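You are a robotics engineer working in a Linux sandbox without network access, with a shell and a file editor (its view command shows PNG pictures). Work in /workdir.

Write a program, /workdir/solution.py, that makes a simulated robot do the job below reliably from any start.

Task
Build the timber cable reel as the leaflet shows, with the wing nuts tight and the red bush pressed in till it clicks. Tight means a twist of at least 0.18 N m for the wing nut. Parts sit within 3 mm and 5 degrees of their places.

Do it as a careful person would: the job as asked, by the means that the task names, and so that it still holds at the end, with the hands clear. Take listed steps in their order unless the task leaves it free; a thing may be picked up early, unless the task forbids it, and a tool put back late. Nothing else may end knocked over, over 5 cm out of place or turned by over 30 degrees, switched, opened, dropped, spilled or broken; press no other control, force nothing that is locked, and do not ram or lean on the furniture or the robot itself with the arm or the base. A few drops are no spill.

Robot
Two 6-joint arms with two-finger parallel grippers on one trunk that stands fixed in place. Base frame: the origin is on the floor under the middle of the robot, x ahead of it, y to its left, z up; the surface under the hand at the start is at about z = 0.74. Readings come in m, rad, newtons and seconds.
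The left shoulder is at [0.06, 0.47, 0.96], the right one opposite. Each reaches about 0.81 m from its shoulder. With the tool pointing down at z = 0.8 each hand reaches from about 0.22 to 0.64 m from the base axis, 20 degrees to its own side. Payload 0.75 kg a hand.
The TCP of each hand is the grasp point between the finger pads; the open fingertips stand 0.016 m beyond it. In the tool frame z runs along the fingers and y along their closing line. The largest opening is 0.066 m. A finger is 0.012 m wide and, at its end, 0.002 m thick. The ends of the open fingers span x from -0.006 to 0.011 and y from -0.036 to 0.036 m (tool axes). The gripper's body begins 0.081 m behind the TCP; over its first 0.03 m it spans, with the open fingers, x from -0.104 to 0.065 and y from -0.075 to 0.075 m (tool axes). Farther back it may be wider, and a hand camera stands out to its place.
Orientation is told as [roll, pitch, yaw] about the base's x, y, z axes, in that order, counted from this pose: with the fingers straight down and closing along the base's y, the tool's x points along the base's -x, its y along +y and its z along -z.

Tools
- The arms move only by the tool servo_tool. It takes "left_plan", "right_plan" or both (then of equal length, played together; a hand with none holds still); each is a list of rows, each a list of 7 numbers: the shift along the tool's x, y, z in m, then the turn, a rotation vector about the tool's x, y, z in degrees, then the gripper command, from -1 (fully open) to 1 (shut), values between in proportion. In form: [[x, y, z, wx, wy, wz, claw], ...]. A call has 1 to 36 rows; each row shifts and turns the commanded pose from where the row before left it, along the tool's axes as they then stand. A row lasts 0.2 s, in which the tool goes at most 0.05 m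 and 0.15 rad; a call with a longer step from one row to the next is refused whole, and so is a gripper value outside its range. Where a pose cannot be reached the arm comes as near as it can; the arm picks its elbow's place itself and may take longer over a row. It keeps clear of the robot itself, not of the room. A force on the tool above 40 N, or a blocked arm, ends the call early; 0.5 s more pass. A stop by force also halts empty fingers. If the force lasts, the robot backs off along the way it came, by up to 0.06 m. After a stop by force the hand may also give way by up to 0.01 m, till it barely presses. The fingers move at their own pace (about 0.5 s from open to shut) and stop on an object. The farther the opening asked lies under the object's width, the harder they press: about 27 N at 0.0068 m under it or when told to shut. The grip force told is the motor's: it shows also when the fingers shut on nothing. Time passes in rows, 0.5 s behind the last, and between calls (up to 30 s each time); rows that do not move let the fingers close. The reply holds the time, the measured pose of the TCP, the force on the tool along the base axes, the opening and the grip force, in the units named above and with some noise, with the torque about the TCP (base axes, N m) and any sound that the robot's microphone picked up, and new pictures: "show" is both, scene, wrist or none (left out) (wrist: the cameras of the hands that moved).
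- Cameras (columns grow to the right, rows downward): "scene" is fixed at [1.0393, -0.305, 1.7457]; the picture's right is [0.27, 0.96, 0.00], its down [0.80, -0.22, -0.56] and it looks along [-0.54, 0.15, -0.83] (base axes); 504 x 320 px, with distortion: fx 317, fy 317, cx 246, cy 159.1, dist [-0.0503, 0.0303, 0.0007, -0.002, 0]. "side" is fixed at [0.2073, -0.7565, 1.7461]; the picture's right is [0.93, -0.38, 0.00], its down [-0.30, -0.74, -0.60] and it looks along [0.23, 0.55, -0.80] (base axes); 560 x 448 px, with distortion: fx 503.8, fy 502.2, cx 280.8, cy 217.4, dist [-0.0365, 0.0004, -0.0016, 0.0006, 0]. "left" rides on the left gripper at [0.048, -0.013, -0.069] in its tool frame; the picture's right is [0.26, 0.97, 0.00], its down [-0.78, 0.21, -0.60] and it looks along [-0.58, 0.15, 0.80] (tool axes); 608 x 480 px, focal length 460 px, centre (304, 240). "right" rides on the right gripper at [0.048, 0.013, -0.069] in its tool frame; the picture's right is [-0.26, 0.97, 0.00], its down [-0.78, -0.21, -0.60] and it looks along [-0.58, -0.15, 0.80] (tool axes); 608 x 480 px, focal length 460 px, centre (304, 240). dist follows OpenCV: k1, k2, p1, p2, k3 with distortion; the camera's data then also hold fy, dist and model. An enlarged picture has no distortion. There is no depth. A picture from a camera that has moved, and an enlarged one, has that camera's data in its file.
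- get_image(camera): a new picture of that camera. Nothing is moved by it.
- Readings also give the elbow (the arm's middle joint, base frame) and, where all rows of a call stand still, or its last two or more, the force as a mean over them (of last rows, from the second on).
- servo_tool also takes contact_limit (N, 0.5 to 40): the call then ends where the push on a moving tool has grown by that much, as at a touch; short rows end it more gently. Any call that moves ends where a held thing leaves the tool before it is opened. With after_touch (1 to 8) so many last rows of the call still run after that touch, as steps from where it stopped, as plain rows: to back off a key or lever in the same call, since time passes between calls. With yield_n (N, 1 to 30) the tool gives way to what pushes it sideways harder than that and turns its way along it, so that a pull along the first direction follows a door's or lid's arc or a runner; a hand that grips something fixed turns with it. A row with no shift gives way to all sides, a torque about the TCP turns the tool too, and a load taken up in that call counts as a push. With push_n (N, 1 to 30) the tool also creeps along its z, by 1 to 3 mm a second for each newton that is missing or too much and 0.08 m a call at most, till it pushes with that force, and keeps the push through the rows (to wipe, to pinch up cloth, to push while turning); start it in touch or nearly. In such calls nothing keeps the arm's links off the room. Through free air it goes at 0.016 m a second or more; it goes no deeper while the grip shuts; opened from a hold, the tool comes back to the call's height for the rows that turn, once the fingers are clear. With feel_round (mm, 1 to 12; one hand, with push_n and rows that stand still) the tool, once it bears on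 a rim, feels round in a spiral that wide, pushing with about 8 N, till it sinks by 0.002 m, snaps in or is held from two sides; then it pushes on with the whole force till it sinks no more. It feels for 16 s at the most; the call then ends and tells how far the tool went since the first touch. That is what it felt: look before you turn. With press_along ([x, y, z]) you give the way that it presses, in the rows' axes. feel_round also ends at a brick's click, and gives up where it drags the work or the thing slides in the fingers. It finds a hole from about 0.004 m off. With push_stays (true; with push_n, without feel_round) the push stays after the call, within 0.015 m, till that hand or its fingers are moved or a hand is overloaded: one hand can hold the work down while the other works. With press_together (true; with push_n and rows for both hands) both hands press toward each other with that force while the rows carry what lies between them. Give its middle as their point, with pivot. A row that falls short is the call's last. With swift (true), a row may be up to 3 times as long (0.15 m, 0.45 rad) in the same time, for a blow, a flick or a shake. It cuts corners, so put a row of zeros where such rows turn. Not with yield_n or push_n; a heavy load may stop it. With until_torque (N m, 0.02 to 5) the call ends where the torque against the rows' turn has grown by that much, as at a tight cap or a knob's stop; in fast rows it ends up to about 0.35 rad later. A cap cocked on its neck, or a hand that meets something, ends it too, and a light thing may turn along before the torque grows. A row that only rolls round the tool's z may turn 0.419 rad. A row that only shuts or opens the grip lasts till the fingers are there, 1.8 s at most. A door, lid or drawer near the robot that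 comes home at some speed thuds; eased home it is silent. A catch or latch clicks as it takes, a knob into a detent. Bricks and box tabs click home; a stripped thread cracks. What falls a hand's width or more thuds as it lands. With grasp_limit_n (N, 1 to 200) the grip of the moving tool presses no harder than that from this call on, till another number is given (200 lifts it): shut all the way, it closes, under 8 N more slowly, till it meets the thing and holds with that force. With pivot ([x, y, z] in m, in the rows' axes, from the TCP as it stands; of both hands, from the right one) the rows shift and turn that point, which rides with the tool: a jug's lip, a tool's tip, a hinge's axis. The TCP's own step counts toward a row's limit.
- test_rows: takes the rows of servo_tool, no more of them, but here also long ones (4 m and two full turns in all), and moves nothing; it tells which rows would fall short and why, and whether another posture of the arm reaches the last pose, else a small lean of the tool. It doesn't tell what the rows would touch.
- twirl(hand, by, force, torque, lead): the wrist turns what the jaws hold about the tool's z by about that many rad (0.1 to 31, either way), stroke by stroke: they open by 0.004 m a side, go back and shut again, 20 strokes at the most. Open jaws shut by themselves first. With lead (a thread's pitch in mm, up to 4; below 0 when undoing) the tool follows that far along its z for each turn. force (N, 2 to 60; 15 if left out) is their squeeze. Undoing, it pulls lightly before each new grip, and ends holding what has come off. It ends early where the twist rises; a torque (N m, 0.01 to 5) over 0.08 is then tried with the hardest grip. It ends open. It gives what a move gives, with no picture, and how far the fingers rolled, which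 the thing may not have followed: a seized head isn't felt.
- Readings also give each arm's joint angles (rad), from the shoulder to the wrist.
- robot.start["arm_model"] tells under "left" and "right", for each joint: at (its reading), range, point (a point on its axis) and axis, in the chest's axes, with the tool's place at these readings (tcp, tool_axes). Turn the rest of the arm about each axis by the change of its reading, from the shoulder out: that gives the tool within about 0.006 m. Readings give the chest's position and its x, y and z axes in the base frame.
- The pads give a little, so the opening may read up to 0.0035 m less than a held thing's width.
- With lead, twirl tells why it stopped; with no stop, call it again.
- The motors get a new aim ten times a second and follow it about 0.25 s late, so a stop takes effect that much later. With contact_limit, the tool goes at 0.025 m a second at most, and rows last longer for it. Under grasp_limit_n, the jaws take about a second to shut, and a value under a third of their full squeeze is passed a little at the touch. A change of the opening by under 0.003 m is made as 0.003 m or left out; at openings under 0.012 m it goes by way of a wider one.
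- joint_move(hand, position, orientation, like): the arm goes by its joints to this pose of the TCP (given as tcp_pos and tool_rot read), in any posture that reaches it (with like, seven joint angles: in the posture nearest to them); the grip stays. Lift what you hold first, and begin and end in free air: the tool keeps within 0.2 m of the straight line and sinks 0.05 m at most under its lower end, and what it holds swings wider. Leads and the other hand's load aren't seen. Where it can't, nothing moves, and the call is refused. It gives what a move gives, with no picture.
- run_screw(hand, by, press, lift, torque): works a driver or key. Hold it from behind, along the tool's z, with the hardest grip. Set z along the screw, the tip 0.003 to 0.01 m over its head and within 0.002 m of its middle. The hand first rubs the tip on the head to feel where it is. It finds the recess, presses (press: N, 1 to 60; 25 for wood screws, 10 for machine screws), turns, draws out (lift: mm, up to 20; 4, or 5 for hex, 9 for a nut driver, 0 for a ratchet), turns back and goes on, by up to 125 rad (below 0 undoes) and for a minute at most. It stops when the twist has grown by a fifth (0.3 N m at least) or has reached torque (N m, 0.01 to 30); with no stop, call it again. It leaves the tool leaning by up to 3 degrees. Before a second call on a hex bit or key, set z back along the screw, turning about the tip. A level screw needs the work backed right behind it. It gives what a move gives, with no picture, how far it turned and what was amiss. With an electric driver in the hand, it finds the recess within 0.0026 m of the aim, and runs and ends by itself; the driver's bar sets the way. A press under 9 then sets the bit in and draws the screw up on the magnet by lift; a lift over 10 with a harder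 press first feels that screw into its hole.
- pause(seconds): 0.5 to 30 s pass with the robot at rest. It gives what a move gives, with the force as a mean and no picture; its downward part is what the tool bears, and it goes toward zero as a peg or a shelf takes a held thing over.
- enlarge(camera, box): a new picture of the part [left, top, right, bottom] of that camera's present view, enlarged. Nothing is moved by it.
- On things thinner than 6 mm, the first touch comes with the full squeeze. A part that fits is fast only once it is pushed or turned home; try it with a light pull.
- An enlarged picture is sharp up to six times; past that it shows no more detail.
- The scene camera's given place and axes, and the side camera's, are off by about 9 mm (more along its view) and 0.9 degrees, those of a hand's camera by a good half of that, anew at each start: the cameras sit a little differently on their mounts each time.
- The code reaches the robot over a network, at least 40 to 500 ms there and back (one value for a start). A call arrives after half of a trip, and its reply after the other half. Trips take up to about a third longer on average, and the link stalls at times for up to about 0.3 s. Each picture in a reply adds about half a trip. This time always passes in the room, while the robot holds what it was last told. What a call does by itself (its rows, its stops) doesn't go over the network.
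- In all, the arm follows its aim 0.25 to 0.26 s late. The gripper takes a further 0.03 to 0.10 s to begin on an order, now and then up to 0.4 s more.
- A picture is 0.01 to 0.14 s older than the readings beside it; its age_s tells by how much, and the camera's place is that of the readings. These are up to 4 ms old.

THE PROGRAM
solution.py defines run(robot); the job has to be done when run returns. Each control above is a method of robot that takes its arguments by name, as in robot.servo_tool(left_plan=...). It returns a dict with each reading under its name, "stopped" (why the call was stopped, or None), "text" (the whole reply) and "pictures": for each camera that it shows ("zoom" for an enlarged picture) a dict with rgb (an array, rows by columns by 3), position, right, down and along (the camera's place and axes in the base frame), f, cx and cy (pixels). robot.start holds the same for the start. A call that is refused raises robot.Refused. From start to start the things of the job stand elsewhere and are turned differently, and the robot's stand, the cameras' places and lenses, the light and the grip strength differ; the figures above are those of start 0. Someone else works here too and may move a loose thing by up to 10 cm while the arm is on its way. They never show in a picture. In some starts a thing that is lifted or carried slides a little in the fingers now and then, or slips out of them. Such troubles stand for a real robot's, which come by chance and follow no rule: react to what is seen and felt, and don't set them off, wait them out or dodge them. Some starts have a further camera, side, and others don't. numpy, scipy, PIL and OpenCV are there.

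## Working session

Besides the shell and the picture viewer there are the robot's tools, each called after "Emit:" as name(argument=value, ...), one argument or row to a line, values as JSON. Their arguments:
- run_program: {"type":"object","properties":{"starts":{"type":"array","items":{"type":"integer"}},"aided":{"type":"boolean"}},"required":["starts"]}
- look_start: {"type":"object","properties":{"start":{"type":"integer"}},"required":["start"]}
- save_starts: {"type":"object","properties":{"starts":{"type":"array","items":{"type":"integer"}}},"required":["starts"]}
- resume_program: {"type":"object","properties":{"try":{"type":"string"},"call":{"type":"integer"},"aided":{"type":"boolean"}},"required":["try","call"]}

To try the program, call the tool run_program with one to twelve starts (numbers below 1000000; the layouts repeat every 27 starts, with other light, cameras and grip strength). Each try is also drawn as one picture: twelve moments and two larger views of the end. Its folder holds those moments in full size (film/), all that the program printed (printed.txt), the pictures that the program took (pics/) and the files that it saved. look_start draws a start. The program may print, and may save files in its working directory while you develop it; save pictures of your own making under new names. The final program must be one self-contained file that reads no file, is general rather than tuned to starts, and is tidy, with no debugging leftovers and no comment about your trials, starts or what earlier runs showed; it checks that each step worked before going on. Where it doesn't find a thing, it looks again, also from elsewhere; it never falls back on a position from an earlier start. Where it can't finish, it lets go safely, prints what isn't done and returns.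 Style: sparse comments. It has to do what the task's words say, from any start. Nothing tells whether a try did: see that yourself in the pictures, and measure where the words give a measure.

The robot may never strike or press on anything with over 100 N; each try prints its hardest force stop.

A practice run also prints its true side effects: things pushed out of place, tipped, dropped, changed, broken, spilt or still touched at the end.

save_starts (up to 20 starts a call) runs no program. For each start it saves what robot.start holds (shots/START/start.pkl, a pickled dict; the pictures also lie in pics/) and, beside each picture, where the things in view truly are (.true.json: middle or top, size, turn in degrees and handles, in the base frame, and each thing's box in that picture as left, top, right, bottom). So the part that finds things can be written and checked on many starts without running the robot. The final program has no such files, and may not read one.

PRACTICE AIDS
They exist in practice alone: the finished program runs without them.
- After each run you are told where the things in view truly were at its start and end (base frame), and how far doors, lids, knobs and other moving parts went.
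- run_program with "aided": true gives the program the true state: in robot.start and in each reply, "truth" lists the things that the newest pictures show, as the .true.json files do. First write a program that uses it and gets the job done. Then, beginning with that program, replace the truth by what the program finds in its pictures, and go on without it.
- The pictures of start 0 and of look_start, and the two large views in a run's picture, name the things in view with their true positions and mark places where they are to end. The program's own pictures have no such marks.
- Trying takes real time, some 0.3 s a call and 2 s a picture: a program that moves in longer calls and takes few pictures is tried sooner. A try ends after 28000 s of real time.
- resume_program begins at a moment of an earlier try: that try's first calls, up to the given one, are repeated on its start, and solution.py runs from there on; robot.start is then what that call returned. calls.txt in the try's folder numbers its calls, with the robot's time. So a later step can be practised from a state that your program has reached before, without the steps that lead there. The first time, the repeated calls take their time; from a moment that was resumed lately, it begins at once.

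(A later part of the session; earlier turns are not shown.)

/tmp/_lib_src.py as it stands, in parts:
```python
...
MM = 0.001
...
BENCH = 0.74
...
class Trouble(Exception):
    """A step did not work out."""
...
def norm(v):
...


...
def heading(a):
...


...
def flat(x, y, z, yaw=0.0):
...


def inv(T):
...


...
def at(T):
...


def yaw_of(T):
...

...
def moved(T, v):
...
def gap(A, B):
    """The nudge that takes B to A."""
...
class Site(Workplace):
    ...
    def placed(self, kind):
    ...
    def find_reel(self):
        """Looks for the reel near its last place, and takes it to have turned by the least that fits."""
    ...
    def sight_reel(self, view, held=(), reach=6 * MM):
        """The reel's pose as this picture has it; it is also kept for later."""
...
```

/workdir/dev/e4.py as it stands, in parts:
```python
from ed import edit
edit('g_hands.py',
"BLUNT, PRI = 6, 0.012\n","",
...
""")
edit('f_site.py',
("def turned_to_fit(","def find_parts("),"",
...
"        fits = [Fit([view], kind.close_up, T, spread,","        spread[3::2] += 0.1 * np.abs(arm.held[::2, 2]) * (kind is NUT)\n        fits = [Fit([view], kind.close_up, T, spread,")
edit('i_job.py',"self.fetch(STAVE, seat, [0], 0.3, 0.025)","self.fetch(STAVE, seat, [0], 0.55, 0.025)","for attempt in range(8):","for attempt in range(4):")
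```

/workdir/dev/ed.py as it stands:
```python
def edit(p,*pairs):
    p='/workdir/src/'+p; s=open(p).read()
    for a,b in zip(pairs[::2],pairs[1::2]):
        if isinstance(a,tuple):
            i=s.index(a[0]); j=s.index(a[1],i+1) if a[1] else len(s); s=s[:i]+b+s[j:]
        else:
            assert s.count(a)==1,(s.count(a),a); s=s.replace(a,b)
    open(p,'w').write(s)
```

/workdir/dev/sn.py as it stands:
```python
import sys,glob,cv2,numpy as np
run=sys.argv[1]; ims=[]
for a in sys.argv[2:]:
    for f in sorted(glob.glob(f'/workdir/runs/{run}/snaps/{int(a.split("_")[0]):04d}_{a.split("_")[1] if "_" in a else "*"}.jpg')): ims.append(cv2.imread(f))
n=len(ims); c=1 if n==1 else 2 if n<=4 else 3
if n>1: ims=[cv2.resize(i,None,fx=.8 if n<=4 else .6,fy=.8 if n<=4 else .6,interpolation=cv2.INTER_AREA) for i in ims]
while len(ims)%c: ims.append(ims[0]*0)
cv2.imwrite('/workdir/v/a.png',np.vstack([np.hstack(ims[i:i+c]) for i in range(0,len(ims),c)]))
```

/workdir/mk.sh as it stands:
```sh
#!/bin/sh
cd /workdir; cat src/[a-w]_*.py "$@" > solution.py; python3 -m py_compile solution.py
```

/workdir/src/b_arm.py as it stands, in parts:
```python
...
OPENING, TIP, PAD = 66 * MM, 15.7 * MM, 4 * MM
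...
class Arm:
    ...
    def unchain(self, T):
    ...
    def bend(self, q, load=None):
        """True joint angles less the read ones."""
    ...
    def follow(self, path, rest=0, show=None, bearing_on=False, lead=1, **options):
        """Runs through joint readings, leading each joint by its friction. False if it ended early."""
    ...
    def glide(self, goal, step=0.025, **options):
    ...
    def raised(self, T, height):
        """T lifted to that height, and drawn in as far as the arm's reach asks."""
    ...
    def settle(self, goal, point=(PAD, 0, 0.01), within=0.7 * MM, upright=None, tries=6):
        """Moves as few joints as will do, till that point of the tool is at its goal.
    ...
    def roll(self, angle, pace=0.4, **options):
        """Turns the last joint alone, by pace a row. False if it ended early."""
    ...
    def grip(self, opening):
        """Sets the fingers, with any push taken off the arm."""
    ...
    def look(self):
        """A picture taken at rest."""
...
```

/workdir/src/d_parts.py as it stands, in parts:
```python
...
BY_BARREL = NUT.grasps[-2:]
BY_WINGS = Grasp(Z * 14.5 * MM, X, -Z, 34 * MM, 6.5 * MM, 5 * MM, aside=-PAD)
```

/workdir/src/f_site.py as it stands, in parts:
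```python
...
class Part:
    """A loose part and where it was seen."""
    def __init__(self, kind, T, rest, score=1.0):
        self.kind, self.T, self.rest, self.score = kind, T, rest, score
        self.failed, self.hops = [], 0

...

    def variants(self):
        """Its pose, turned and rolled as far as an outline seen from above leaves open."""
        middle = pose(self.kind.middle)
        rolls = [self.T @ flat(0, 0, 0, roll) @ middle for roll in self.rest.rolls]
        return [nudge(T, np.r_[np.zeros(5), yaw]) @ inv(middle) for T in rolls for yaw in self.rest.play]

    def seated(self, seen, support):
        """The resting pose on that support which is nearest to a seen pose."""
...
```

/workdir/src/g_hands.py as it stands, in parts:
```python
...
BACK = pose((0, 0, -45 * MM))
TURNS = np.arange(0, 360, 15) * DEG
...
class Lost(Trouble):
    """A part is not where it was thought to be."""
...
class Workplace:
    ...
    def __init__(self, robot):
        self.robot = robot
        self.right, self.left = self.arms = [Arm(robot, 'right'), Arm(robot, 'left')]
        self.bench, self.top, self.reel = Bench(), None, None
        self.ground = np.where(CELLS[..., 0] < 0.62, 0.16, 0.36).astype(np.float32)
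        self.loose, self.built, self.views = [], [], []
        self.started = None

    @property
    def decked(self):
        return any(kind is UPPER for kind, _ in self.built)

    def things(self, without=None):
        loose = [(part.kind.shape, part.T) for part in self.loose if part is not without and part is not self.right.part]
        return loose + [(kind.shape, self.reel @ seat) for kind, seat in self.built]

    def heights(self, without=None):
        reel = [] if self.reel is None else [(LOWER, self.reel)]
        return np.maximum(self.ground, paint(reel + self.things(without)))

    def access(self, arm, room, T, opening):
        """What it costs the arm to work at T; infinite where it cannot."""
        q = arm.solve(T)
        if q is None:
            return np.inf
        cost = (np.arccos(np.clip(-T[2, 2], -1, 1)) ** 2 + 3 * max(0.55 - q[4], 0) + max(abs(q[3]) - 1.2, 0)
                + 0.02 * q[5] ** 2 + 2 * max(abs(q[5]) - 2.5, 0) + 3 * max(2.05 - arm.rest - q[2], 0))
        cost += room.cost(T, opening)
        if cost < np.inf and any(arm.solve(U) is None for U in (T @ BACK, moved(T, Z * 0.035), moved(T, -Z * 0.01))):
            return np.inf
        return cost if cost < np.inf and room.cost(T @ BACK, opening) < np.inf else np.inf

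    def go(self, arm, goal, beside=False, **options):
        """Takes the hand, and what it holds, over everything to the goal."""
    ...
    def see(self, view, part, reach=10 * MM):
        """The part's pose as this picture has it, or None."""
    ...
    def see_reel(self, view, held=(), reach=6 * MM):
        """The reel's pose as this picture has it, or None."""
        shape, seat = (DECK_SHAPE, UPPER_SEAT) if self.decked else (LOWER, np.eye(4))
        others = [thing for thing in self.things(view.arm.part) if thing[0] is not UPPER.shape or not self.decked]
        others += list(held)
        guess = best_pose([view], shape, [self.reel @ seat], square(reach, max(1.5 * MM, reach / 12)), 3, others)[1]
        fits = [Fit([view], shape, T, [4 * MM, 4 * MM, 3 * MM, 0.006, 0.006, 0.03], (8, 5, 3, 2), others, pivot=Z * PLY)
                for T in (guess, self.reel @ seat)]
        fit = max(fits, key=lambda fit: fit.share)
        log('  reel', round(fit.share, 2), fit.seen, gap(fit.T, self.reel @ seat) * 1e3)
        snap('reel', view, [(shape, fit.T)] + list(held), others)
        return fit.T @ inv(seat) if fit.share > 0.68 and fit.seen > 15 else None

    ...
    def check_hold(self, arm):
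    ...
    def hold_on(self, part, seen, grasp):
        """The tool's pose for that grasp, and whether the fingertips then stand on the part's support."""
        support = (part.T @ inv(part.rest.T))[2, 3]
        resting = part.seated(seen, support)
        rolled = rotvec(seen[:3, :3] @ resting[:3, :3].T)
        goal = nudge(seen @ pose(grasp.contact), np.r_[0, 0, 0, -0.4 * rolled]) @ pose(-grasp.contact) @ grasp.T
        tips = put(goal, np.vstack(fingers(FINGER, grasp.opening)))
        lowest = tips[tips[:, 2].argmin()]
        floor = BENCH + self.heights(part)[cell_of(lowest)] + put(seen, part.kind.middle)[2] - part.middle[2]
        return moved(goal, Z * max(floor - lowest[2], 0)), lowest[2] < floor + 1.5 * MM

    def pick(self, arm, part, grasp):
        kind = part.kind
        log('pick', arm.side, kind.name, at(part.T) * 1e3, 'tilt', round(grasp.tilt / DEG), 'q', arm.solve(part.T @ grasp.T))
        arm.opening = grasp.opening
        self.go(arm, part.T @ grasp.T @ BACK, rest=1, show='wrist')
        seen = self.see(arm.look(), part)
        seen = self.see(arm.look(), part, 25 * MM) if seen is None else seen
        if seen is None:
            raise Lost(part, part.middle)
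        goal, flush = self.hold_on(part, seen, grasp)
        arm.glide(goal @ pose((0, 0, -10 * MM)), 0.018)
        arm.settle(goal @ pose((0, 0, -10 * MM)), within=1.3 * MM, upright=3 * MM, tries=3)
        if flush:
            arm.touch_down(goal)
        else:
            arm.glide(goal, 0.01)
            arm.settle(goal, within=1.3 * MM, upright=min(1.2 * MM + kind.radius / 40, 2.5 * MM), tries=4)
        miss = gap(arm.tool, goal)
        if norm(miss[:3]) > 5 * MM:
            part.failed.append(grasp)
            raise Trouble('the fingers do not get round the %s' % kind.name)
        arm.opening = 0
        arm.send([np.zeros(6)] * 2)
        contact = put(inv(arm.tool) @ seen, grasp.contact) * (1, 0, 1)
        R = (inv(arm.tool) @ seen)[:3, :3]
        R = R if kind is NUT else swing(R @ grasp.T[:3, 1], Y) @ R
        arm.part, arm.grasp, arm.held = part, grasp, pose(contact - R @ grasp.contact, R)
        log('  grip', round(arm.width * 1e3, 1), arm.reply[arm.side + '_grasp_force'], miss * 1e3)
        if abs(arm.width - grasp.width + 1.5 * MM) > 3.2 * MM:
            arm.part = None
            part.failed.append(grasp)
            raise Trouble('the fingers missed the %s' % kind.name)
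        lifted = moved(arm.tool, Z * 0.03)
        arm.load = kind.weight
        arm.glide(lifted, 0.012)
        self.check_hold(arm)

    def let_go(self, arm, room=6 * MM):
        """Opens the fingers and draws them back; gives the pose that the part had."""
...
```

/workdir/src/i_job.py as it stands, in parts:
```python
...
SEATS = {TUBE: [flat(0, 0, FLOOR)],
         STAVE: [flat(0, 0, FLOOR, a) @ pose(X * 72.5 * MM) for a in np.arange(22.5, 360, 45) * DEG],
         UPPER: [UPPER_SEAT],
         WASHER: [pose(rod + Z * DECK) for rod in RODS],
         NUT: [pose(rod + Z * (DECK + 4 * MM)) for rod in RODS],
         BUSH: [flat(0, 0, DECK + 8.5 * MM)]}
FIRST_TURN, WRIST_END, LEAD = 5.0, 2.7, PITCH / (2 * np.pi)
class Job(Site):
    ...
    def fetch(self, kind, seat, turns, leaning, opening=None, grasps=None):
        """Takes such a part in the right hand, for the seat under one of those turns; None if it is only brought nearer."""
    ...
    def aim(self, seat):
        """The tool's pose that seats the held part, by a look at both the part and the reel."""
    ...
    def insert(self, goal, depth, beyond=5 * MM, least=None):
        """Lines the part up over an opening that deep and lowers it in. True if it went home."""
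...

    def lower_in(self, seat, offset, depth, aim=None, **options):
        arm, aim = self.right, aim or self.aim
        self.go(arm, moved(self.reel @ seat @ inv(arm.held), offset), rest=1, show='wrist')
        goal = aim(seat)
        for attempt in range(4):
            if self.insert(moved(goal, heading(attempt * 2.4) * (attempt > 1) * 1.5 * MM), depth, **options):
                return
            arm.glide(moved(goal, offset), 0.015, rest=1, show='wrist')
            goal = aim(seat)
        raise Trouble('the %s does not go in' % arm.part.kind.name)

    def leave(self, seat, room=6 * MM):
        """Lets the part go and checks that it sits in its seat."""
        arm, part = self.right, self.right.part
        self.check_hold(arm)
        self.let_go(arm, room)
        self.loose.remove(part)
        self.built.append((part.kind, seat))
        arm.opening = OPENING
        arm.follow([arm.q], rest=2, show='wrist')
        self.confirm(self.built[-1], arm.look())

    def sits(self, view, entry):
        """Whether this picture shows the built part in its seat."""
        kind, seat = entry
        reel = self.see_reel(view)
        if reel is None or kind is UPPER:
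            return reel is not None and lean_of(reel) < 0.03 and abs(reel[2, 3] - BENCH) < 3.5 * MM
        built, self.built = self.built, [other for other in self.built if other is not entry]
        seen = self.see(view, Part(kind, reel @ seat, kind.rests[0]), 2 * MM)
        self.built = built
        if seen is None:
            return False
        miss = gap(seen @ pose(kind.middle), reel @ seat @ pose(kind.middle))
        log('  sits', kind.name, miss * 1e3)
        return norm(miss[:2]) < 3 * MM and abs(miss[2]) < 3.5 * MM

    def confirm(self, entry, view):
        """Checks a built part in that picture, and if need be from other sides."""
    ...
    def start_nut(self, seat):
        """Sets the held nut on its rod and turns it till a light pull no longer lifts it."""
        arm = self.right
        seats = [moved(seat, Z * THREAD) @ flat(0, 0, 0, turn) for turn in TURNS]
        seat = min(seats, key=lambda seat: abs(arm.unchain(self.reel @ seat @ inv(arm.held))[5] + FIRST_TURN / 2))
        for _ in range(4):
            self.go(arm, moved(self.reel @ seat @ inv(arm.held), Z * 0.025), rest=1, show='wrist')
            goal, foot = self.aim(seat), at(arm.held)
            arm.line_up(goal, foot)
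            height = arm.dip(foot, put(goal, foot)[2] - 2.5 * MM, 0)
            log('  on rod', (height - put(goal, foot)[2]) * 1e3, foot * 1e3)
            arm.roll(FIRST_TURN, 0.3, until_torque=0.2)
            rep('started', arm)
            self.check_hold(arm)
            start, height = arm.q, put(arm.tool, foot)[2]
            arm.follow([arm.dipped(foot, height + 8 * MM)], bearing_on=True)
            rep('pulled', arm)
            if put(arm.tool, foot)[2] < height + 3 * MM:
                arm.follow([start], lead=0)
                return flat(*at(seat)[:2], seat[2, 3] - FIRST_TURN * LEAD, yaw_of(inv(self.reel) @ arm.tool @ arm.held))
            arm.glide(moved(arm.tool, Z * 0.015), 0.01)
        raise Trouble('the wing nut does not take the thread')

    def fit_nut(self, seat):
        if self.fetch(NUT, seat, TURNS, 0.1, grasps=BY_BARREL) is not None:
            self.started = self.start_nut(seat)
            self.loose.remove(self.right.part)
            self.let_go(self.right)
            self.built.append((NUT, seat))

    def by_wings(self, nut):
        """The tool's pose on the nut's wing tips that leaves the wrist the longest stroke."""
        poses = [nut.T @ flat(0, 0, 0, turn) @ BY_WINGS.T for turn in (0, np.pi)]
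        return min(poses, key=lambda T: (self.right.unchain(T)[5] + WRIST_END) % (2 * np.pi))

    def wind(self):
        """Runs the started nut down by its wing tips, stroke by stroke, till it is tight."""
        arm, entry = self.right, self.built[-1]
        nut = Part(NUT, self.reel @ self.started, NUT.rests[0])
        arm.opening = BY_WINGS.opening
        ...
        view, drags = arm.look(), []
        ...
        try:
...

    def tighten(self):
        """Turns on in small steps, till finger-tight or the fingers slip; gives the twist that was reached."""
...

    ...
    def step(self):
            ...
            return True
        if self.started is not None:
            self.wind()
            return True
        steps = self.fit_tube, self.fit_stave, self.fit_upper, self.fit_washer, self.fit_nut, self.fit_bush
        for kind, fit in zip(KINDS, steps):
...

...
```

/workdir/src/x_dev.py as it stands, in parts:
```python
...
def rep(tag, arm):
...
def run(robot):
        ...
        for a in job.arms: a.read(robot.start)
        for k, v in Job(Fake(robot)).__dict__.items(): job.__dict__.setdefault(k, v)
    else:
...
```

```bash
cd /workdir/dev && python3 - <<'E'
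from ed import edit
edit('i_job.py',('    def leave(','    def sits('),'''    def leave(self, seat, room=6 * MM):
        arm, part = self.right, self.right.part
        self.check_hold(arm)
        self.let_go(arm, room)
        self.record(part, seat)

    def record(self, part, seat):
        """Counts the part as built, and checks that it sits in its seat."""
        arm = self.right
        self.loose.remove(part)
        self.built.append((part.kind, seat))
        arm.opening = OPENING
        arm.follow([arm.q], rest=2, show='wrist')
        self.confirm(self.built[-1], arm.look())

''',
('    def fit_nut(','    def by_wings('),'''    def fit_nut(self, seat):
        if self.fetch(NUT, seat, TURNS, 0.1, grasps=BY_BARREL) is not None:
            nut = self.right.part
            nut.on_rod, nut.failed = self.start_nut(seat), []
            nut.T = self.let_go(self.right)

''',
('    def wind(','    def tighten('),'''    def wind(self, nut):
        """Runs a started nut down by its wing tips, stroke by stroke, till it is tight."""
        arm, drags = self.right, [0.06]
        seat = min(SEATS[NUT], key=lambda seat: norm(at(seat) - at(nut.on_rod)))
        nut.T, arm.opening = self.reel @ nut.on_rod, BY_WINGS.opening
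        self.go(arm, self.by_wings(nut) @ BACK, rest=1, show='wrist')
        view = arm.look()
        nut.T = self.sight_reel(view) @ nut.on_rod
        for stroke in range(24):
            seen = self.see(view, nut, 4 * MM)
            if seen is None:
                nut.failed.append(BY_WINGS)
                raise Lost(nut, nut.middle) if len(nut.failed) > 2 else Trouble('the wing nut is not seen on its rod')
            nut.T = nut.seated(seen, BENCH + max(nut.on_rod[2, 3], seat[2, 3]))
            goal = min((nut.T @ flat(0, 0, 0, turn) @ BY_WINGS.T for turn in (0, np.pi)), key=lambda T: norm(gap(T, arm.tool)))
            if not stroke:
                arm.glide(goal, 0.015)
            arm.settle(goal, within=1.3 * MM, upright=1.8 * MM, tries=4)
            arm.grip(0)
            rep('shut', arm)
            start, tight = arm.q[5], False
            if abs(arm.width - BY_WINGS.width + 1.5 * MM) < 2 * MM:
                if arm.roll(WRIST_END - start, 0.2, until_torque=0.15):
                    drags.append(arm.twist)
                else:
                    tight = self.tighten() - np.median(drags) > 0.21
                rep('turned %.1f' % ((nut.on_rod[2, 3] - seat[2, 3]) * 1e3), arm)
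            turned = flat(0, 0, (start - arm.q[5]) * LEAD, start - arm.q[5])
            nut.T, nut.on_rod = nut.T @ turned, nut.on_rod @ turned
            arm.grip(BY_WINGS.opening)
            if tight:
                arm.glide(arm.raised(arm.tool @ BACK, 0), 0.015)
                return self.record(nut, flat(*at(seat), yaw_of(nut.on_rod)))
            arm.roll(arm.unchain(self.by_wings(nut))[5] - arm.bend(arm.q)[5] - arm.q[5], show='wrist')
            view = arm.look()
        raise Trouble('the wing nut does not come tight')

''','''        if self.started is not None:
            self.wind()
            return True
''','''        for nut in self.placed(NUT):
            if nut.on_rod is not None:
                self.wind(nut)
                return True
''')
edit('g_hands.py',"\n        self.started = None","")
edit('f_site.py',"self.failed, self.hops = [], 0","self.failed, self.hops, self.on_rod = [], 0, None")
edit('x_dev.py',"        for k, v in Job(Fake","        for p in job.loose:\n            for k, v in Part(p.kind, p.T, p.rest).__dict__.items(): p.__dict__.setdefault(k, v)\n        for k, v in Job(Fake")
E
cd /workdir; ./mk.sh src/x_dev.py; grep -v "settle\|shut" runs/020_start0/dbg.txt | cut -c1-170 | head -70
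```

```text
567 1150 resumed /workdir/runs/014_start0/ck/0567_0.6426_-0.5491.pkl
567 1150 === step 14 cpu 1 pics 0
567 1150 fetch wing nut 0.29
567 1150 pick right wing nut [356.5 -88.6 854. ] tilt 0 q [0.9 0.5 1.4 0.  1.2 1.4]
569 1158   see wing nut 0.78 140 [ 0.8 -0.4  0.4  1.8  0.5 22.5]
575 1165   grip 15.0 27.3 [-0.2 -0.2 -0.9 -0.3  1.7  4.5]
578 1175   held [0.9, 0.88, 0.87, 0.84, 0.73] 96 [-0.2  0.1 -0.1  0.7 -0.  -3.8]
578 1175   reel 0.88 70 [  0.1  -0.2   0.2   0.5   1.2 -15.1]
581 1179   dip 0.0 2.5
581 1179   on rod 0.03634960144971444 [ 1.5  0.1 16.2]
582 1183     started p [ 441.4 -217.5  880. ] q6 2.398 w 14.5 F [-2.6, -2.9, 6.4] Tz 0.01 None  sl [ 3.5 14.6  4.5  1.3 -1.4  8.4] 
583 1184     pulled p [ 441.2 -217.5  880.2] q6 2.400 w 14.5 F [12.6, 8.6, -8.7] Tz 0.02 None  sl [  2.9 -29.5   2.3  -0.1   0.6   1.1] 
586 1189 === step 15 cpu 2 pics 2
588 1198   reel 0.82 222 [-0.6  0.   0.1  1.5  3.6  4.6]
588 1198   see wing nut 0.84 147 [ -0.   -0.2   0.6  -1.8  -2.6 193.8]
592 1208     turned 5.7 p [ 440.1 -219.5  885.8] q6 2.693 w 32.6 F [5.7, 4.0, 3.0] Tz 0.05 None  sl [ 3.2 -0.4 -2.3 -2.9 -3.6  5.5] 
594 1212   see wing nut 0.87 139 [-1.2 -1.6  0.6  0.8 -3.6  3.5]
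597 1219     turned 4.7 p [ 440.4 -218.7  885.2] q6 2.688 w 32.6 F [4.5, 3.0, -1.2] Tz 0.08 None  sl [ 1.3 -0.8  0.2 -2.9  1.4 12.6] 
599 1223   see wing nut 0.89 141 [ 0.  -0.3  0.6  0.2 -1.   3.7]
602 1230     turned 4.0 p [ 440.5 -218.8  884.2] q6 2.681 w 32.6 F [3.7, 3.0, -0.6] Tz 0.07 None  sl [ 1.1 -0.9 -1.4 -3.9  2.7 22.9] 
604 1234   see wing nut 0.9 138 [-0.1 -0.3  0.6 -0.  -1.6 -3.2]
607 1241     turned 3.4 p [ 440.9 -218.5  883.5] q6 2.688 w 32.6 F [6.3, 3.4, 3.5] Tz 0.06 None  sl [-0.1 -1.5  0.6 -2.3  3.5 10.8] 
609 1245   see wing nut 0.85 137 [-0.  -0.1  0.7 -0.5 -1.2 -0.6]
612 1252     turned 2.8 p [ 440.2 -219.2  882.9] q6 2.684 w 32.6 F [0.8, -0.5, 1.6] Tz 0.05 None  sl [-0.6 -1.4  1.2  0.9 -4.1 10.9] 
614 1255   see wing nut 0.91 139 [-0.7 -0.8  0.7 -2.3 -1.1 -5.2]
617 1263     turned 2.2 p [ 439.4 -219.7  883. ] q6 2.690 w 32.6 F [2.2, 1.6, 0.0] Tz 0.04 None  sl [-0.2 -0.3 -0.2 -3.5 -4.3 13.4] 
619 1267   see wing nut 0.89 141 [-1.1 -0.8  0.8 -1.3 -1.6  1.5]
623 1275     turned 1.5 p [ 439.3 -220.2  883.5] q6 2.684 w 32.6 F [1.9, -0.1, 0.6] Tz 0.08 None  sl [ 3.1 -0.2 -0.1 -3.  -3.3 14.9] 
625 1279   see wing nut 0.88 142 [-0.1  0.3  0.7 -0.2 -0.4 -4. ]
629 1286     turned 0.9 p [ 438.7 -220.5  882.4] q6 2.695 w 32.6 F [-0.7, -1.5, 1.7] Tz 0.01 None  sl [ 0.5  1.4 -4.9  5.7 -2.9  3.9] 
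631 1290   see wing nut 0.86 141 [-0.2 -0.1  0.5 -1.1 -2.4 -1.2]
635 1298     turned 0.3 p [ 439.4 -220.3  881.3] q6 2.679 w 32.6 F [-0.7, -1.3, 1.2] Tz 0.15 None  sl [ 1.8  0.9 -4.4  1.2 -1.6 20.3] 
637 1302   see wing nut 0.86 125 [ 0.3  0.2  0.4  0.6 -3.8  0.6]
654 1319   tighten [0.0, 0.0, 0.0, 0.12, 0.24, 0.25, 0.26, 0.24, 0.28, 0.29, 0.31, 0.28, 0.35, 0.3, 0.32, 0.32] 0.3233333333333333
654 1319     turned -0.3 p [ 439.9 -219.1  881.7] q6 0.319 w 32.6 F [-1.2, -1.3, 0.0] Tz 0.32 None  sl [-0.8 -0.4  0.8  1.6 -0.8 59.5] 
656 1322   reel 0.9 97 [  0.2  -1.2  -0.3   0.1  -1.2 -10.4]
656 1322   see wing nut 0.81 133 [   -0.7    -0.7    -0.      0.2    -1.5 -1276.3]
656 1322   sits wing nut [   -0.7    -0.7    -0.      0.2    -1.5 -1276.3]
656 1322 === step 15 cpu 6 pics 13
656 1322 fetch wing nut inf
656 1322 shift wing nut [('left', np.float64(2.69)), ('left', np.float64(3.45))]
656 1322 pick left wing nut [286.4 359.8 748. ] tilt 60 q [-0.5  0.6  2.   0.   1.   0. ]
658 1328   see wing nut 0.77 134 [ -3.2   1.3  -2.9  -4.2   3.4 -14.5]
662 1333   grip 32.6 27.1 [-0.2  0.  -0.5  3.8  4.5 -1.4]
663 1335 set left [348. -92. 854.] q [-0.8  0.9  1.  -1.1  1.1  1.8]
664 1340   held [0.43, 0.8, 0.67, 0.8, 0.52] 105 [  0.9  -0.7   1.1 -14.8   0.2  17.5]
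670 1346   touch 7.0 [ 0.5 -2.2 -0.4 -7.6 10.1 -5.3]
672 1349 === step 15 cpu 7 pics 15
672 1349 fetch wing nut 0.28
672 1349 pick right wing nut [348.4 -94.2 854. ] tilt 0 q [0.9 0.5 1.5 0.  1.1 1.4]
674 1357   see wing nut 0.74 138 [ 1.6 -2.6  0.7  3.6 -0.  -9.3]
679 1363   grip 15.0 27.2 [ 0.6 -0.8 -0.8 -2.4  3.2 -3.8]
682 1373   held [0.9, 0.84, 0.91, 0.85, 0.67] 98 [-0.3  0.1 -0.2  0.8 -0.4  3.7]
682 1373   reel 0.74 81 [ 0.1 -1.2  0.1  2.6  5.2 -5.3]
687 1378   dip 0.0 3.0
687 1378   on rod 0.4626341525675315 [ 3.3  0.2 16.4]
688 1382     started p [ 438.3 -142.6  880.1] q6 2.520 w 15.0 F [-4.1, -5.1, 9.0] Tz 0.02 None  sl [  7.7  15.8   1.1   0.3 -10.9  14.4] 
689 1383     pulled p [ 438.  -142.8  880.4] q6 2.524 w 15.0 F [9.9, 8.3, -8.8] Tz 0.04 None  sl [  2.3 -27.5  -4.2   0.8   0.1  -0.2] 
692 1388 === step 16 cpu 8 pics 17
694 1397 Traceback (most recent call last):
  File "solution.py", line 2246, in run
    elif hasattr(job, 'work'): job.work()
                               ~~~~~~~~^^
  File "solution.py", line 2154, in work
    while self.step():
          ~~~~~~~~~^^
  File "solution.py", line 2242, in stepped
    return step()
  File "solution.py", line 2112, in step
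    self.wind()
```

```bash
cd /workdir/dev && python3 - <<'E'
from ed import edit
edit('i_job.py','''            turned = flat(0, 0, (start - arm.q[5]) * LEAD, start - arm.q[5])
            nut.T, nut.on_rod = nut.T @ turned, nut.on_rod @ turned
''','''            nut.T = nut.T @ flat(0, 0, (start - arm.q[5]) * LEAD, start - arm.q[5])
            nut.on_rod = flat(*at(seat)[:2], nut.T[2, 3] - BENCH, yaw_of(inv(self.reel) @ nut.T))
''',"return self.record(nut, flat(*at(seat), yaw_of(nut.on_rod)))","return self.record(nut, flat(*at(seat), yaw_of(nut.on_rod)))")
E
cd /workdir; ./mk.sh src/x_dev.py
```

```text
(no output)
```

Emit:
resume_program(
  try="014_start0",
  call=567,
  aided=true,
)

```text
start 0: the program ran to its end; ended at 1830 s after 334 calls; force stops 0; side effects: none; picture: runs/021_start0/film.png
truly, at the start (base frame, m): lower flange middle [0.445, -0.088, 0.803], turned -9.0 degrees; spindle tube middle [0.594, -0.295, 0.797], turned -57.0 degrees; upper flange middle [0.575, -0.482, 0.756], turned -167.0 degrees; stave middle [0.485, 0.107, 0.796], turned -90.0 degrees; stave middle [0.485, 0.159, 0.796], turned -90.0 degrees; stave middle [0.485, 0.211, 0.796], turned -90.0 degrees; stave middle [0.485, 0.263, 0.796], turned -90.0 degrees; stave middle [0.58, 0.107, 0.796], turned -90.0 degrees; stave middle [0.58, 0.159, 0.796], turned -90.0 degrees; stave middle [0.58, 0.211, 0.796], turned -90.0 degrees; stave middle [0.58, 0.263, 0.796], turned -90.0 degrees; thick washer middle [0.325, 0.095, 0.758], turned -90.0 degrees; thick washer middle [0.325, 0.155, 0.758], turned -90.0 degrees; thick washer middle [0.325, 0.215, 0.758], turned -90.0 degrees; thick washer middle [0.325, 0.275, 0.758], turned -90.0 degrees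; wing nut middle [0.301, 0.355, 0.748], turned 60.0 degrees
truly, at the end (base frame, m): lower flange middle [0.396, -0.183, 0.803], turned -1.0 degrees; spindle tube middle [0.396, -0.183, 0.804], turned -59.0 degrees; upper flange middle [0.396, -0.182, 0.854], turned 179.0 degrees; stave middle [0.366, -0.248, 0.797], turned -114.0 degrees; stave middle [0.462, -0.212, 0.797], turned -24.0 degrees; thick washer middle [0.434, -0.223, 0.856], turned -71.0 degrees; thick washer middle [0.436, -0.144, 0.856], turned -73.0 degrees; thick washer middle [0.357, -0.142, 0.856], turned -93.0 degrees; thick washer middle [0.355, -0.221, 0.856], turned -103.0 degrees; wing nut middle [0.436, -0.144, 0.868], turned -69.0 degrees; wing nut middle [0.434, -0.224, 0.868], turned -81.0 degrees; wing nut middle [0.357, -0.143, 0.868], turned -39.0 degrees; wing nut middle [0.304, 0.005, 0.748], turned 121.0 degrees; spindle bush middle [0.4, -0.687, 0.748], turned -91.0 degrees
key [ 642.7 -548.9] 1149.8
/workdir/runs/014_start0/ck/0567_0.6426_-0.5491.pkl
the reel was lost from sight
the right hand cannot go straight there
the right hand cannot go straight there
the right hand cannot go straight there
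the right hand cannot go straight there
the right hand cannot go straight there
built 17 calls 901 pics 54 cpu 25 clock 1829.8
```

```bash
cd /workdir; grep -v "settle\|shut\|see wing\|turned" runs/021_start0/dbg.txt | cut -c1-170 | tail -75
```

```text
679 1384 set left [348. -92. 854.] q [-0.8  0.9  1.1 -1.1  1.   1.8]
680 1390   held [0.43, 0.45, 0.24, 0.45, 0.48] 109 [  0.1  -0.1   0.2 -14.6  -0.1  14.2]
685 1395   touch 3.0 [  0.8  -2.2   3.1 -16.    8.8   5.1]
687 1398 === step 15 cpu 9 pics 19
687 1398 fetch wing nut 0.28
687 1398 pick right wing nut [348.7 -94.4 854. ] tilt 0 q [0.9 0.5 1.5 0.  1.1 1.4]
699 1417   grip 15.0 26.6 [ 0.2  0.2 -0.2  6.8  2.5  0.1]
701 1426   held [0.86, 0.83, 0.86, 0.68, 0.84] 98 [-0.   0.1 -0.3  0.2 -0.2  7.2]
701 1426   reel 0.78 61 [ -1.9  -3.   -0.1   0.7   5.2 -26.1]
708 1433   dip 0.0 2.6
708 1433   on rod 0.09826687353675645 [ 1.9  0.  17.6]
709 1437     started p [ 438.3 -145.3  880.8] q6 2.552 w 14.1 F [-1.5, -1.6, 8.8] Tz 0.08 None  sl [ 7.9 15.4  3.3  1.5 -7.9 14.1] 
710 1438     pulled p [ 438.  -145.4  881.1] q6 2.559 w 14.1 F [9.1, 7.9, -6.8] Tz -0.06 None  sl [  2.6 -29.1   0.7   0.9  -3.   -2.6] 
713 1442 === step 15 cpu 10 pics 21
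715 1452   reel 0.91 122 [ 0.8 -0.2 -0.1  1.8  3.7 -7.4]
775 1574   tighten [0.0, 0.0, 0.0, 0.13, 0.26, 0.23, 0.26, 0.25, 0.21, 0.29, 0.29, 0.33, 0.3, 0.32, 0.37, 0.27] 0.33
778 1579   reel 0.98 83 [-1.5 -1.8  0.1 -2.1  1.  -8.1]
778 1579   sits wing nut [ -0.1  -1.   -0.   -0.5  -1.  152.5]
778 1579 === step 16 cpu 13 pics 32
778 1579 fetch wing nut inf
778 1579 shift wing nut [('left', np.float64(2.7)), ('left', np.float64(3.47))]
778 1579 pick left wing nut [415.8 379.8 748. ] tilt 60 q [-0.2  0.8  1.5 -0.   1.3 -0. ]
785 1592   touch 7.0 [-3.2 -0.8 -2.7 -0.8 12.7 -1. ]
786 1593   grip 32.6 27.0 [-3.2 -0.8 -2.7 -0.8 12.7 -1. ]
787 1595 set left [344. -96. 854.] q [-0.9  0.9  1.  -1.1  1.   1.8]
788 1600   held [0.54, 0.73, 0.76, 0.69, 0.68] 102 [  0.8  -0.7   1.1 -14.9   0.1  16.1]
793 1606   touch 7.0 [  2.5  -1.   -0.7 -12.3  15.4   3.3]
795 1608 === step 16 cpu 14 pics 34
795 1608 fetch wing nut 0.28
795 1608 pick right wing nut [346.3 -97.1 854. ] tilt 0 q [0.9 0.5 1.5 0.  1.1 1.4]
803 1624   grip 15.0 27.4 [-0.6  0.4  0.6  0.8 -1.9 -1.7]
806 1633   held [0.81, 0.68, 0.81, 0.71, 0.76] 98 [ 0.   0.1 -0.2  0.5 -0.3  0.2]
806 1633   reel 0.82 67 [-1.1 -1.5 -0.3  1.6  2.8 -3.4]
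810 1638   dip 0.0 2.8
810 1638   on rod 0.2668583123347501 [ 1.3  0.1 17.9]
811 1642     started p [ 358.1 -142.9  881.4] q6 2.419 w 14.7 F [-2.6, -3.2, 5.8] Tz 0.01 None  sl [ 3.6 15.3 -2.2 -1.2 -3.7  9.4] 
812 1643     pulled p [ 357.8 -143.   881.7] q6 2.423 w 14.7 F [9.9, 10.8, -10.1] Tz 0.01 None  sl [  1.5 -28.5  -5.8   0.7  -0.2  -0.7] 
815 1647 === step 16 cpu 15 pics 36
817 1656   reel 0.96 62 [-0.  -0.2  0.3 -0.  -2.3 -8. ]
866 1758   tighten [0.0, 0.0, 0.0, 0.14, 0.29, 0.3, 0.34, 0.29, 0.35, 0.25, 0.17] 0.32666666666666666
869 1763   reel 0.89 148 [-2.6 -1.3 -0.3  0.3  0.5 22.1]
869 1763   sits wing nut [ -0.3  -0.3   0.    1.5   0.7 214.5]
869 1763 === step 17 cpu 18 pics 47
869 1763 fetch wing nut inf
869 1763 shift wing nut [('left', np.float64(3.58)), ('left', np.float64(3.44))]
869 1763 pick left wing nut [537.9 355.9 748. ] tilt 90 q [-0.3  0.7  1.5  0.   0.8 -0.5]
876 1777   grip 32.6 27.2 [ 0.6 -0.2  0.   4.4 12.3 -0.3]
877 1778 set left [292.9  -3.2 748. ] q [-1.1  0.9  1.3  0.   1.   1.5]
878 1785   held [0.85, 0.6, 0.85, 0.62, 0.55] 111 [-0.3 -0.8  0.9 22.9  0.4  0.4]
884 1791   touch 7.0 [-0.2  0.3 -0.5 -3.1 -4.7 -6.1]
886 1794 === step 17 cpu 20 pics 49
886 1794 fetch wing nut inf
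886 1794 shift wing nut [('right', np.float64(2.46)), ('right', np.float64(4.21)), ('left', np.float64(2.93)), ('left', np.float64(5.68))]
886 1794 pick right wing nut [292.8  -3.  748. ] tilt 75 q [ 1.   1.1  0.8  0.1  1.5 -2.7]
889 1808 TROUBLE Trouble('the right hand cannot go straight there')
891 1811 === step 17 cpu 21 pics 50
891 1811 fetch wing nut inf
891 1811 shift wing nut [('right', np.float64(2.46)), ('right', np.float64(4.21)), ('left', np.float64(2.93)), ('left', np.float64(5.68))]
891 1811 pick right wing nut [292.8  -3.  748. ] tilt 75 q [ 1.   1.1  0.8  0.1  1.5 -2.7]
892 1814 TROUBLE Trouble('the right hand cannot go straight there')
894 1817 === step 17 cpu 22 pics 51
894 1817 fetch wing nut inf
894 1817 shift wing nut [('right', np.float64(2.46)), ('right', np.float64(4.21)), ('left', np.float64(2.93)), ('left', np.float64(5.68))]
894 1817 pick right wing nut [292.8  -3.  748. ] tilt 75 q [ 1.   1.1  0.8  0.1  1.5 -2.7]
895 1819 TROUBLE Trouble('the right hand cannot go straight there')
897 1822 === step 17 cpu 23 pics 52
897 1822 fetch wing nut inf
897 1822 shift wing nut [('right', np.float64(2.46)), ('right', np.float64(4.21)), ('left', np.float64(2.93)), ('left', np.float64(5.68))]
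897 1822 pick right wing nut [292.8  -3.  748. ] tilt 75 q [ 1.   1.1  0.8  0.1  1.5 -2.7]
898 1824 TROUBLE Trouble('the right hand cannot go straight there')
900 1828 === step 17 cpu 24 pics 53
900 1828 fetch wing nut inf
900 1828 shift wing nut [('right', np.float64(2.46)), ('right', np.float64(4.21)), ('left', np.float64(2.93)), ('left', np.float64(5.68))]
900 1828 pick right wing nut [292.8  -3.  748. ] tilt 75 q [ 1.   1.1  0.8  0.1  1.5 -2.7]
901 1830 TROUBLE Trouble('the right hand cannot go straight there')
```

```bash
cd /workdir; grep -B6 -A8 "lost from\|Moved" runs/021_start0/dbg.txt | cut -c1-170; grep "turned\|started\|pulled" runs/021_start0/dbg.txt | awk '{print $1,$3,$4,$5,$6,$7,$8,$9}' | tr '\n' ';' | cut -c1-2500
```

```text
569 1158   see wing nut 0.74 138 [ 1.3 -0.7 -0.8  4.4 -2.2 22.4]
572 1162   settle 2 [-0.2 -0.5  2.6  8.7  1.2 -4.3] -2.5
577 1166   settle 4 [-1.5  1.4  0.1  5.9 -1.9  7.4] -0.1
578 1168   grip 15.0 26.6 [ 1.6 -1.4 -0.1 -5.9  1.9 -7.4]
581 1178   held [0.87, 0.8, 0.87, 0.61, 0.76] 98 [-0.1  0.1 -0.3  0.4 -0.4 -7.1]
581 1178   reel 0.61 83 [ 0.3 -0.3  0.5  2.3 -1.6 -6.9]
581 1178 TROUBLE Moved('the reel was lost from sight')
583 1188   reel 0.95 425 [ -0.    0.1   0.6  -5.3 -12.4   1.6]
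583 1188 set right [ 412. -278.  854.] q [ 0.5  0.3  1.8  0.   1.  -0. ]
585 1197   held [0.93, 0.92, 0.93, 0.67, 0.92] 98 [ 0.1  0.1 -0.2  0.8 -0.3  1.1]
586 1198   settle 0 [-0.4 -0.3  1.   4.5 -0.6  0. ] -1.0
589 1201   touch 7.0 [ 1.3 -0.3 -0.8 -0.5  4.2  2.2]
591 1204 === step 14 cpu 4 pics 4
591 1204 fetch wing nut 0.25
591 1204 pick right wing nut [ 413.3 -278.4  854. ] tilt 0 q [ 0.5  0.3  1.8  0.   1.  -0.1]
604 started p [ 440.7 -218. 879.6] q6;605 pulled p [ 439.5 -218.7 880. ];614 turned 5.7 p [ 437.7 -220.1 886.1];620 turned 4.7 p [ 437.3 -219.9 885.8];624 turned 4.1 p [ 437.2 -220. 885.8];628 turned 3.5 p [ 437.3 -220.3 885.8];634 turned 2.8 p [ 436.6 -220.6 882.5];639 turned 2.2 p [ 436.4 -221.2 884.4];644 turned 1.6 p [ 435.9 -222.2 882.8];649 turned 1.0 p [ 436.3 -221.8 882.2];653 turned 0.3 p [ 435.4 -222.3 881.7];667 turned -0.3 p [ 434.9 -222.6 881.2];709 started p [ 438.3 -145.3 880.8] q6;710 pulled p [ 438. -145.4 881.1] q6;719 turned 5.7 p [ 437.8 -144.3 885.2];723 turned 4.7 p [ 437.7 -145.2 884.9];727 turned 4.0 p [ 437.9 -145.4 884.5];731 turned 3.4 p [ 438. -146.7 884.3];737 turned 2.8 p [ 437.8 -146.4 884.6];741 turned 2.2 p [ 437.9 -146.1 884.2];747 turned 1.5 p [ 437.7 -145.9 882.1];753 turned 0.9 p [ 437.5 -145.9 881.9];757 turned 0.3 p [ 437.2 -146.4 881.8];775 turned -0.3 p [ 436. -146.2 882.4];811 started p [ 358.1 -142.9 881.4] q6;812 pulled p [ 357.8 -143. 881.7] q6;821 turned 5.7 p [ 357. -142.4 884.5];826 turned 4.7 p [ 356.9 -142.9 884.2];830 turned 4.1 p [ 357. -143. 883.7];834 turned 3.4 p [ 356.6 -143. 883.6];838 turned 2.8 p [ 356.3 -143.1 883.6];842 turned 2.2 p [ 356.1 -143.2 883.2];846 turned 1.6 p [ 355.2 -143.7 883.;850 turned 0.9 p [ 354.5 -144.6 882.4];854 turned 0.3 p [ 354.5 -144.1 882.;866 turned -0.3 p [ 354. -144.8 881.9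];
```

```bash
cd /workdir; python3 dev/sn.py 021_start0 581_reel 701_reel
```

```text
(no output)
```

View /workdir/v/a.png

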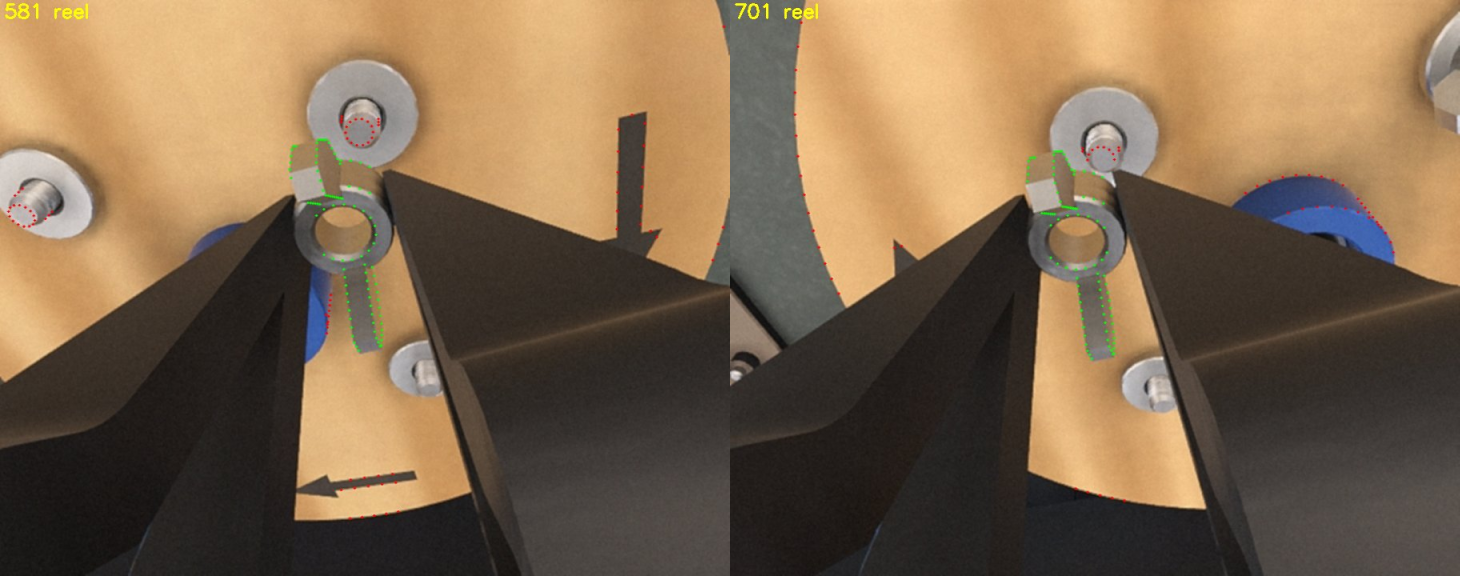

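```bash
cd /workdir/dev && python3 - <<'E'
from ed import edit
edit('g_hands.py',"        return fit.T @ inv(seat) if fit.share > 0.68 and fit.seen > 15 else None",
"""        unmoved = fit.seen > 40 and norm(at(fit.T) - at(self.reel @ seat)) < 3 * MM
        return fit.T @ inv(seat) if fit.share > (0.55 if unmoved else 0.68) and fit.seen > 15 else None""",
"""        arm.opening = grasp.opening
        self.go(arm, part.T @ grasp.T @ BACK""","""        part.failed.append(grasp)
        arm.opening = grasp.opening
        self.go(arm, part.T @ grasp.T @ BACK""",
"""        goal, flush = self.hold_on(part, seen, grasp)
""","""        goal, flush = self.hold_on(part, seen, grasp)
        part.T = part.seated(seen, part.support)
""",
"""            part.failed.append(grasp)
            raise Trouble('the fingers do not""","""            raise Trouble('the fingers do not""",
"""            part.failed.append(grasp)
            raise Trouble('the fingers missed""","""            raise Trouble('the fingers missed""",
"""        support = (part.T @ inv(part.rest.T))[2, 3]
        resting = part.seated(seen, support)
""","""        resting = part.seated(seen, part.support)
""",
"2 * max(abs(q[5]) - 2.5, 0)","4 * max(abs(q[5]) - 2.4, 0)")
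edit('f_site.py',"    def variants(self):","""    @property
    def support(self):
        return (self.T @ inv(self.rest.T))[2, 3]

    def variants(self):""")
edit('i_job.py',('    def lower_in(','    def leave('),'''    def approach(self, seat, offset, aim=None):
        """Takes the held part near its seat and aims from there."""
        arm = self.right
        for last in (False, True):
            self.go(arm, moved(self.reel @ seat @ inv(arm.held), offset), rest=1, show='wrist')
            try:
                return (aim or self.aim)(seat)
            except Moved:
                if last:
                    raise
                self.find_reel()

    def lower_in(self, seat, offset, depth, aim=None, **options):
        arm = self.right
        goal = self.approach(seat, offset, aim)
        for attempt in range(4):
            if self.insert(moved(goal, heading(attempt * 2.4) * (attempt > 1) * 1.5 * MM), depth, **options):
                return
            arm.glide(moved(goal, offset), 0.015, rest=1, show='wrist')
            goal = (aim or self.aim)(seat)
        raise Trouble('the %s does not go in' % arm.part.kind.name)

''','''            self.go(arm, moved(self.reel @ seat @ inv(arm.held), Z * 0.025), rest=1, show='wrist')
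            goal, foot = self.aim(seat), at(arm.held)
''','''            goal, foot = self.approach(seat, Z * 0.025), at(arm.held)
''')
E
cd /workdir; ./mk.sh src/x_dev.py; echo "021_start0 869" > dev/resume.txt; ls runs/021_start0/ck
```

```text
0567_0.6427_-0.5489.pkl
0591_0.6809_0.2207.pkl
0608_0.7015_0.2785.pkl
0670_0.6990_0.2767.pkl
0687_0.6345_-0.5585.pkl
0713_0.6992_0.3575.pkl
0778_0.6979_0.3578.pkl
0795_0.6331_-0.5594.pkl
0815_0.6170_0.3610.pkl
0869_0.6152_0.3614.pkl
0886_0.5585_-0.5057.pkl
0891_0.5906_0.5179.pkl
0894_0.5865_0.5202.pkl
0897_0.5870_0.5183.pkl
0900_0.5872_0.5197.pkl
```

Emit:
resume_program(
  try="021_start0",
  call=869,
  aided=true,
)

```text
start 0: the program ran to its end; ended at 2088 s after 172 calls; force stops 1, the hardest at 41 N; side effects: none; picture: runs/022_start0/film.png
truly, at the start (base frame, m): lower flange middle [0.445, -0.088, 0.803], turned -9.0 degrees; spindle tube middle [0.594, -0.295, 0.797], turned -57.0 degrees; upper flange middle [0.575, -0.482, 0.756], turned -167.0 degrees; stave middle [0.485, 0.107, 0.796], turned -90.0 degrees; stave middle [0.485, 0.159, 0.796], turned -90.0 degrees; stave middle [0.485, 0.211, 0.796], turned -90.0 degrees; stave middle [0.485, 0.263, 0.796], turned -90.0 degrees; stave middle [0.58, 0.107, 0.796], turned -90.0 degrees; stave middle [0.58, 0.159, 0.796], turned -90.0 degrees; stave middle [0.58, 0.211, 0.796], turned -90.0 degrees; stave middle [0.58, 0.263, 0.796], turned -90.0 degrees; thick washer middle [0.325, 0.095, 0.758], turned -90.0 degrees; thick washer middle [0.325, 0.155, 0.758], turned -90.0 degrees; thick washer middle [0.325, 0.215, 0.758], turned -90.0 degrees; thick washer middle [0.325, 0.275, 0.758], turned -90.0 degrees; wing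 nut middle [0.301, 0.355, 0.748], turned 60.0 degrees
truly, at the end (base frame, m): lower flange middle [0.397, -0.184, 0.803], turned -3.0 degrees; spindle tube middle [0.397, -0.183, 0.804], turned -60.0 degrees; upper flange middle [0.398, -0.183, 0.854], turned 177.0 degrees; stave middle [0.366, -0.248, 0.797], turned -116.0 degrees; stave middle [0.463, -0.214, 0.797], turned -25.0 degrees; thick washer middle [0.435, -0.225, 0.856], turned -72.0 degrees; thick washer middle [0.439, -0.146, 0.856], turned -76.0 degrees; thick washer middle [0.36, -0.141, 0.856], turned -95.0 degrees; thick washer middle [0.356, -0.22, 0.856], turned -105.0 degrees; wing nut middle [0.34, -0.113, 0.865], turned -34.0 degrees; wing nut middle [0.434, -0.225, 0.868], turned -56.0 degrees; wing nut middle [0.355, -0.221, 0.868], turned 64.0 degrees; wing nut middle [0.32, -0.133, 0.862], turned -54.0 degrees; spindle bush middle [0.398, -0.183, 0.87], turned -93.0 degrees; leaflet middle [0.778, -0.088, 0.873], turned -88.0 degrees
key [704.1 280.2] 1749.4
/workdir/runs/021_start0/ck/0869_0.6152_0.3614.pkl
the right hand cannot go straight there
the wing nut was lost from sight
 2165, in work
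    while self.step():
          ~~~~~~~~~^^
  File "solution.py", line 2255, in stepped
    return step()
  File "solution.py", line 2128, in step
    fit(self.next_seat(kind))
    ~~~^^^^^^^^^^^^^^^^^^^^^^
  File "solution.py", line 2084, in fit_bush
    raise SystemExit
SystemExit

built 18 calls 1041 pics 31 cpu 18 clock 2087.4
```

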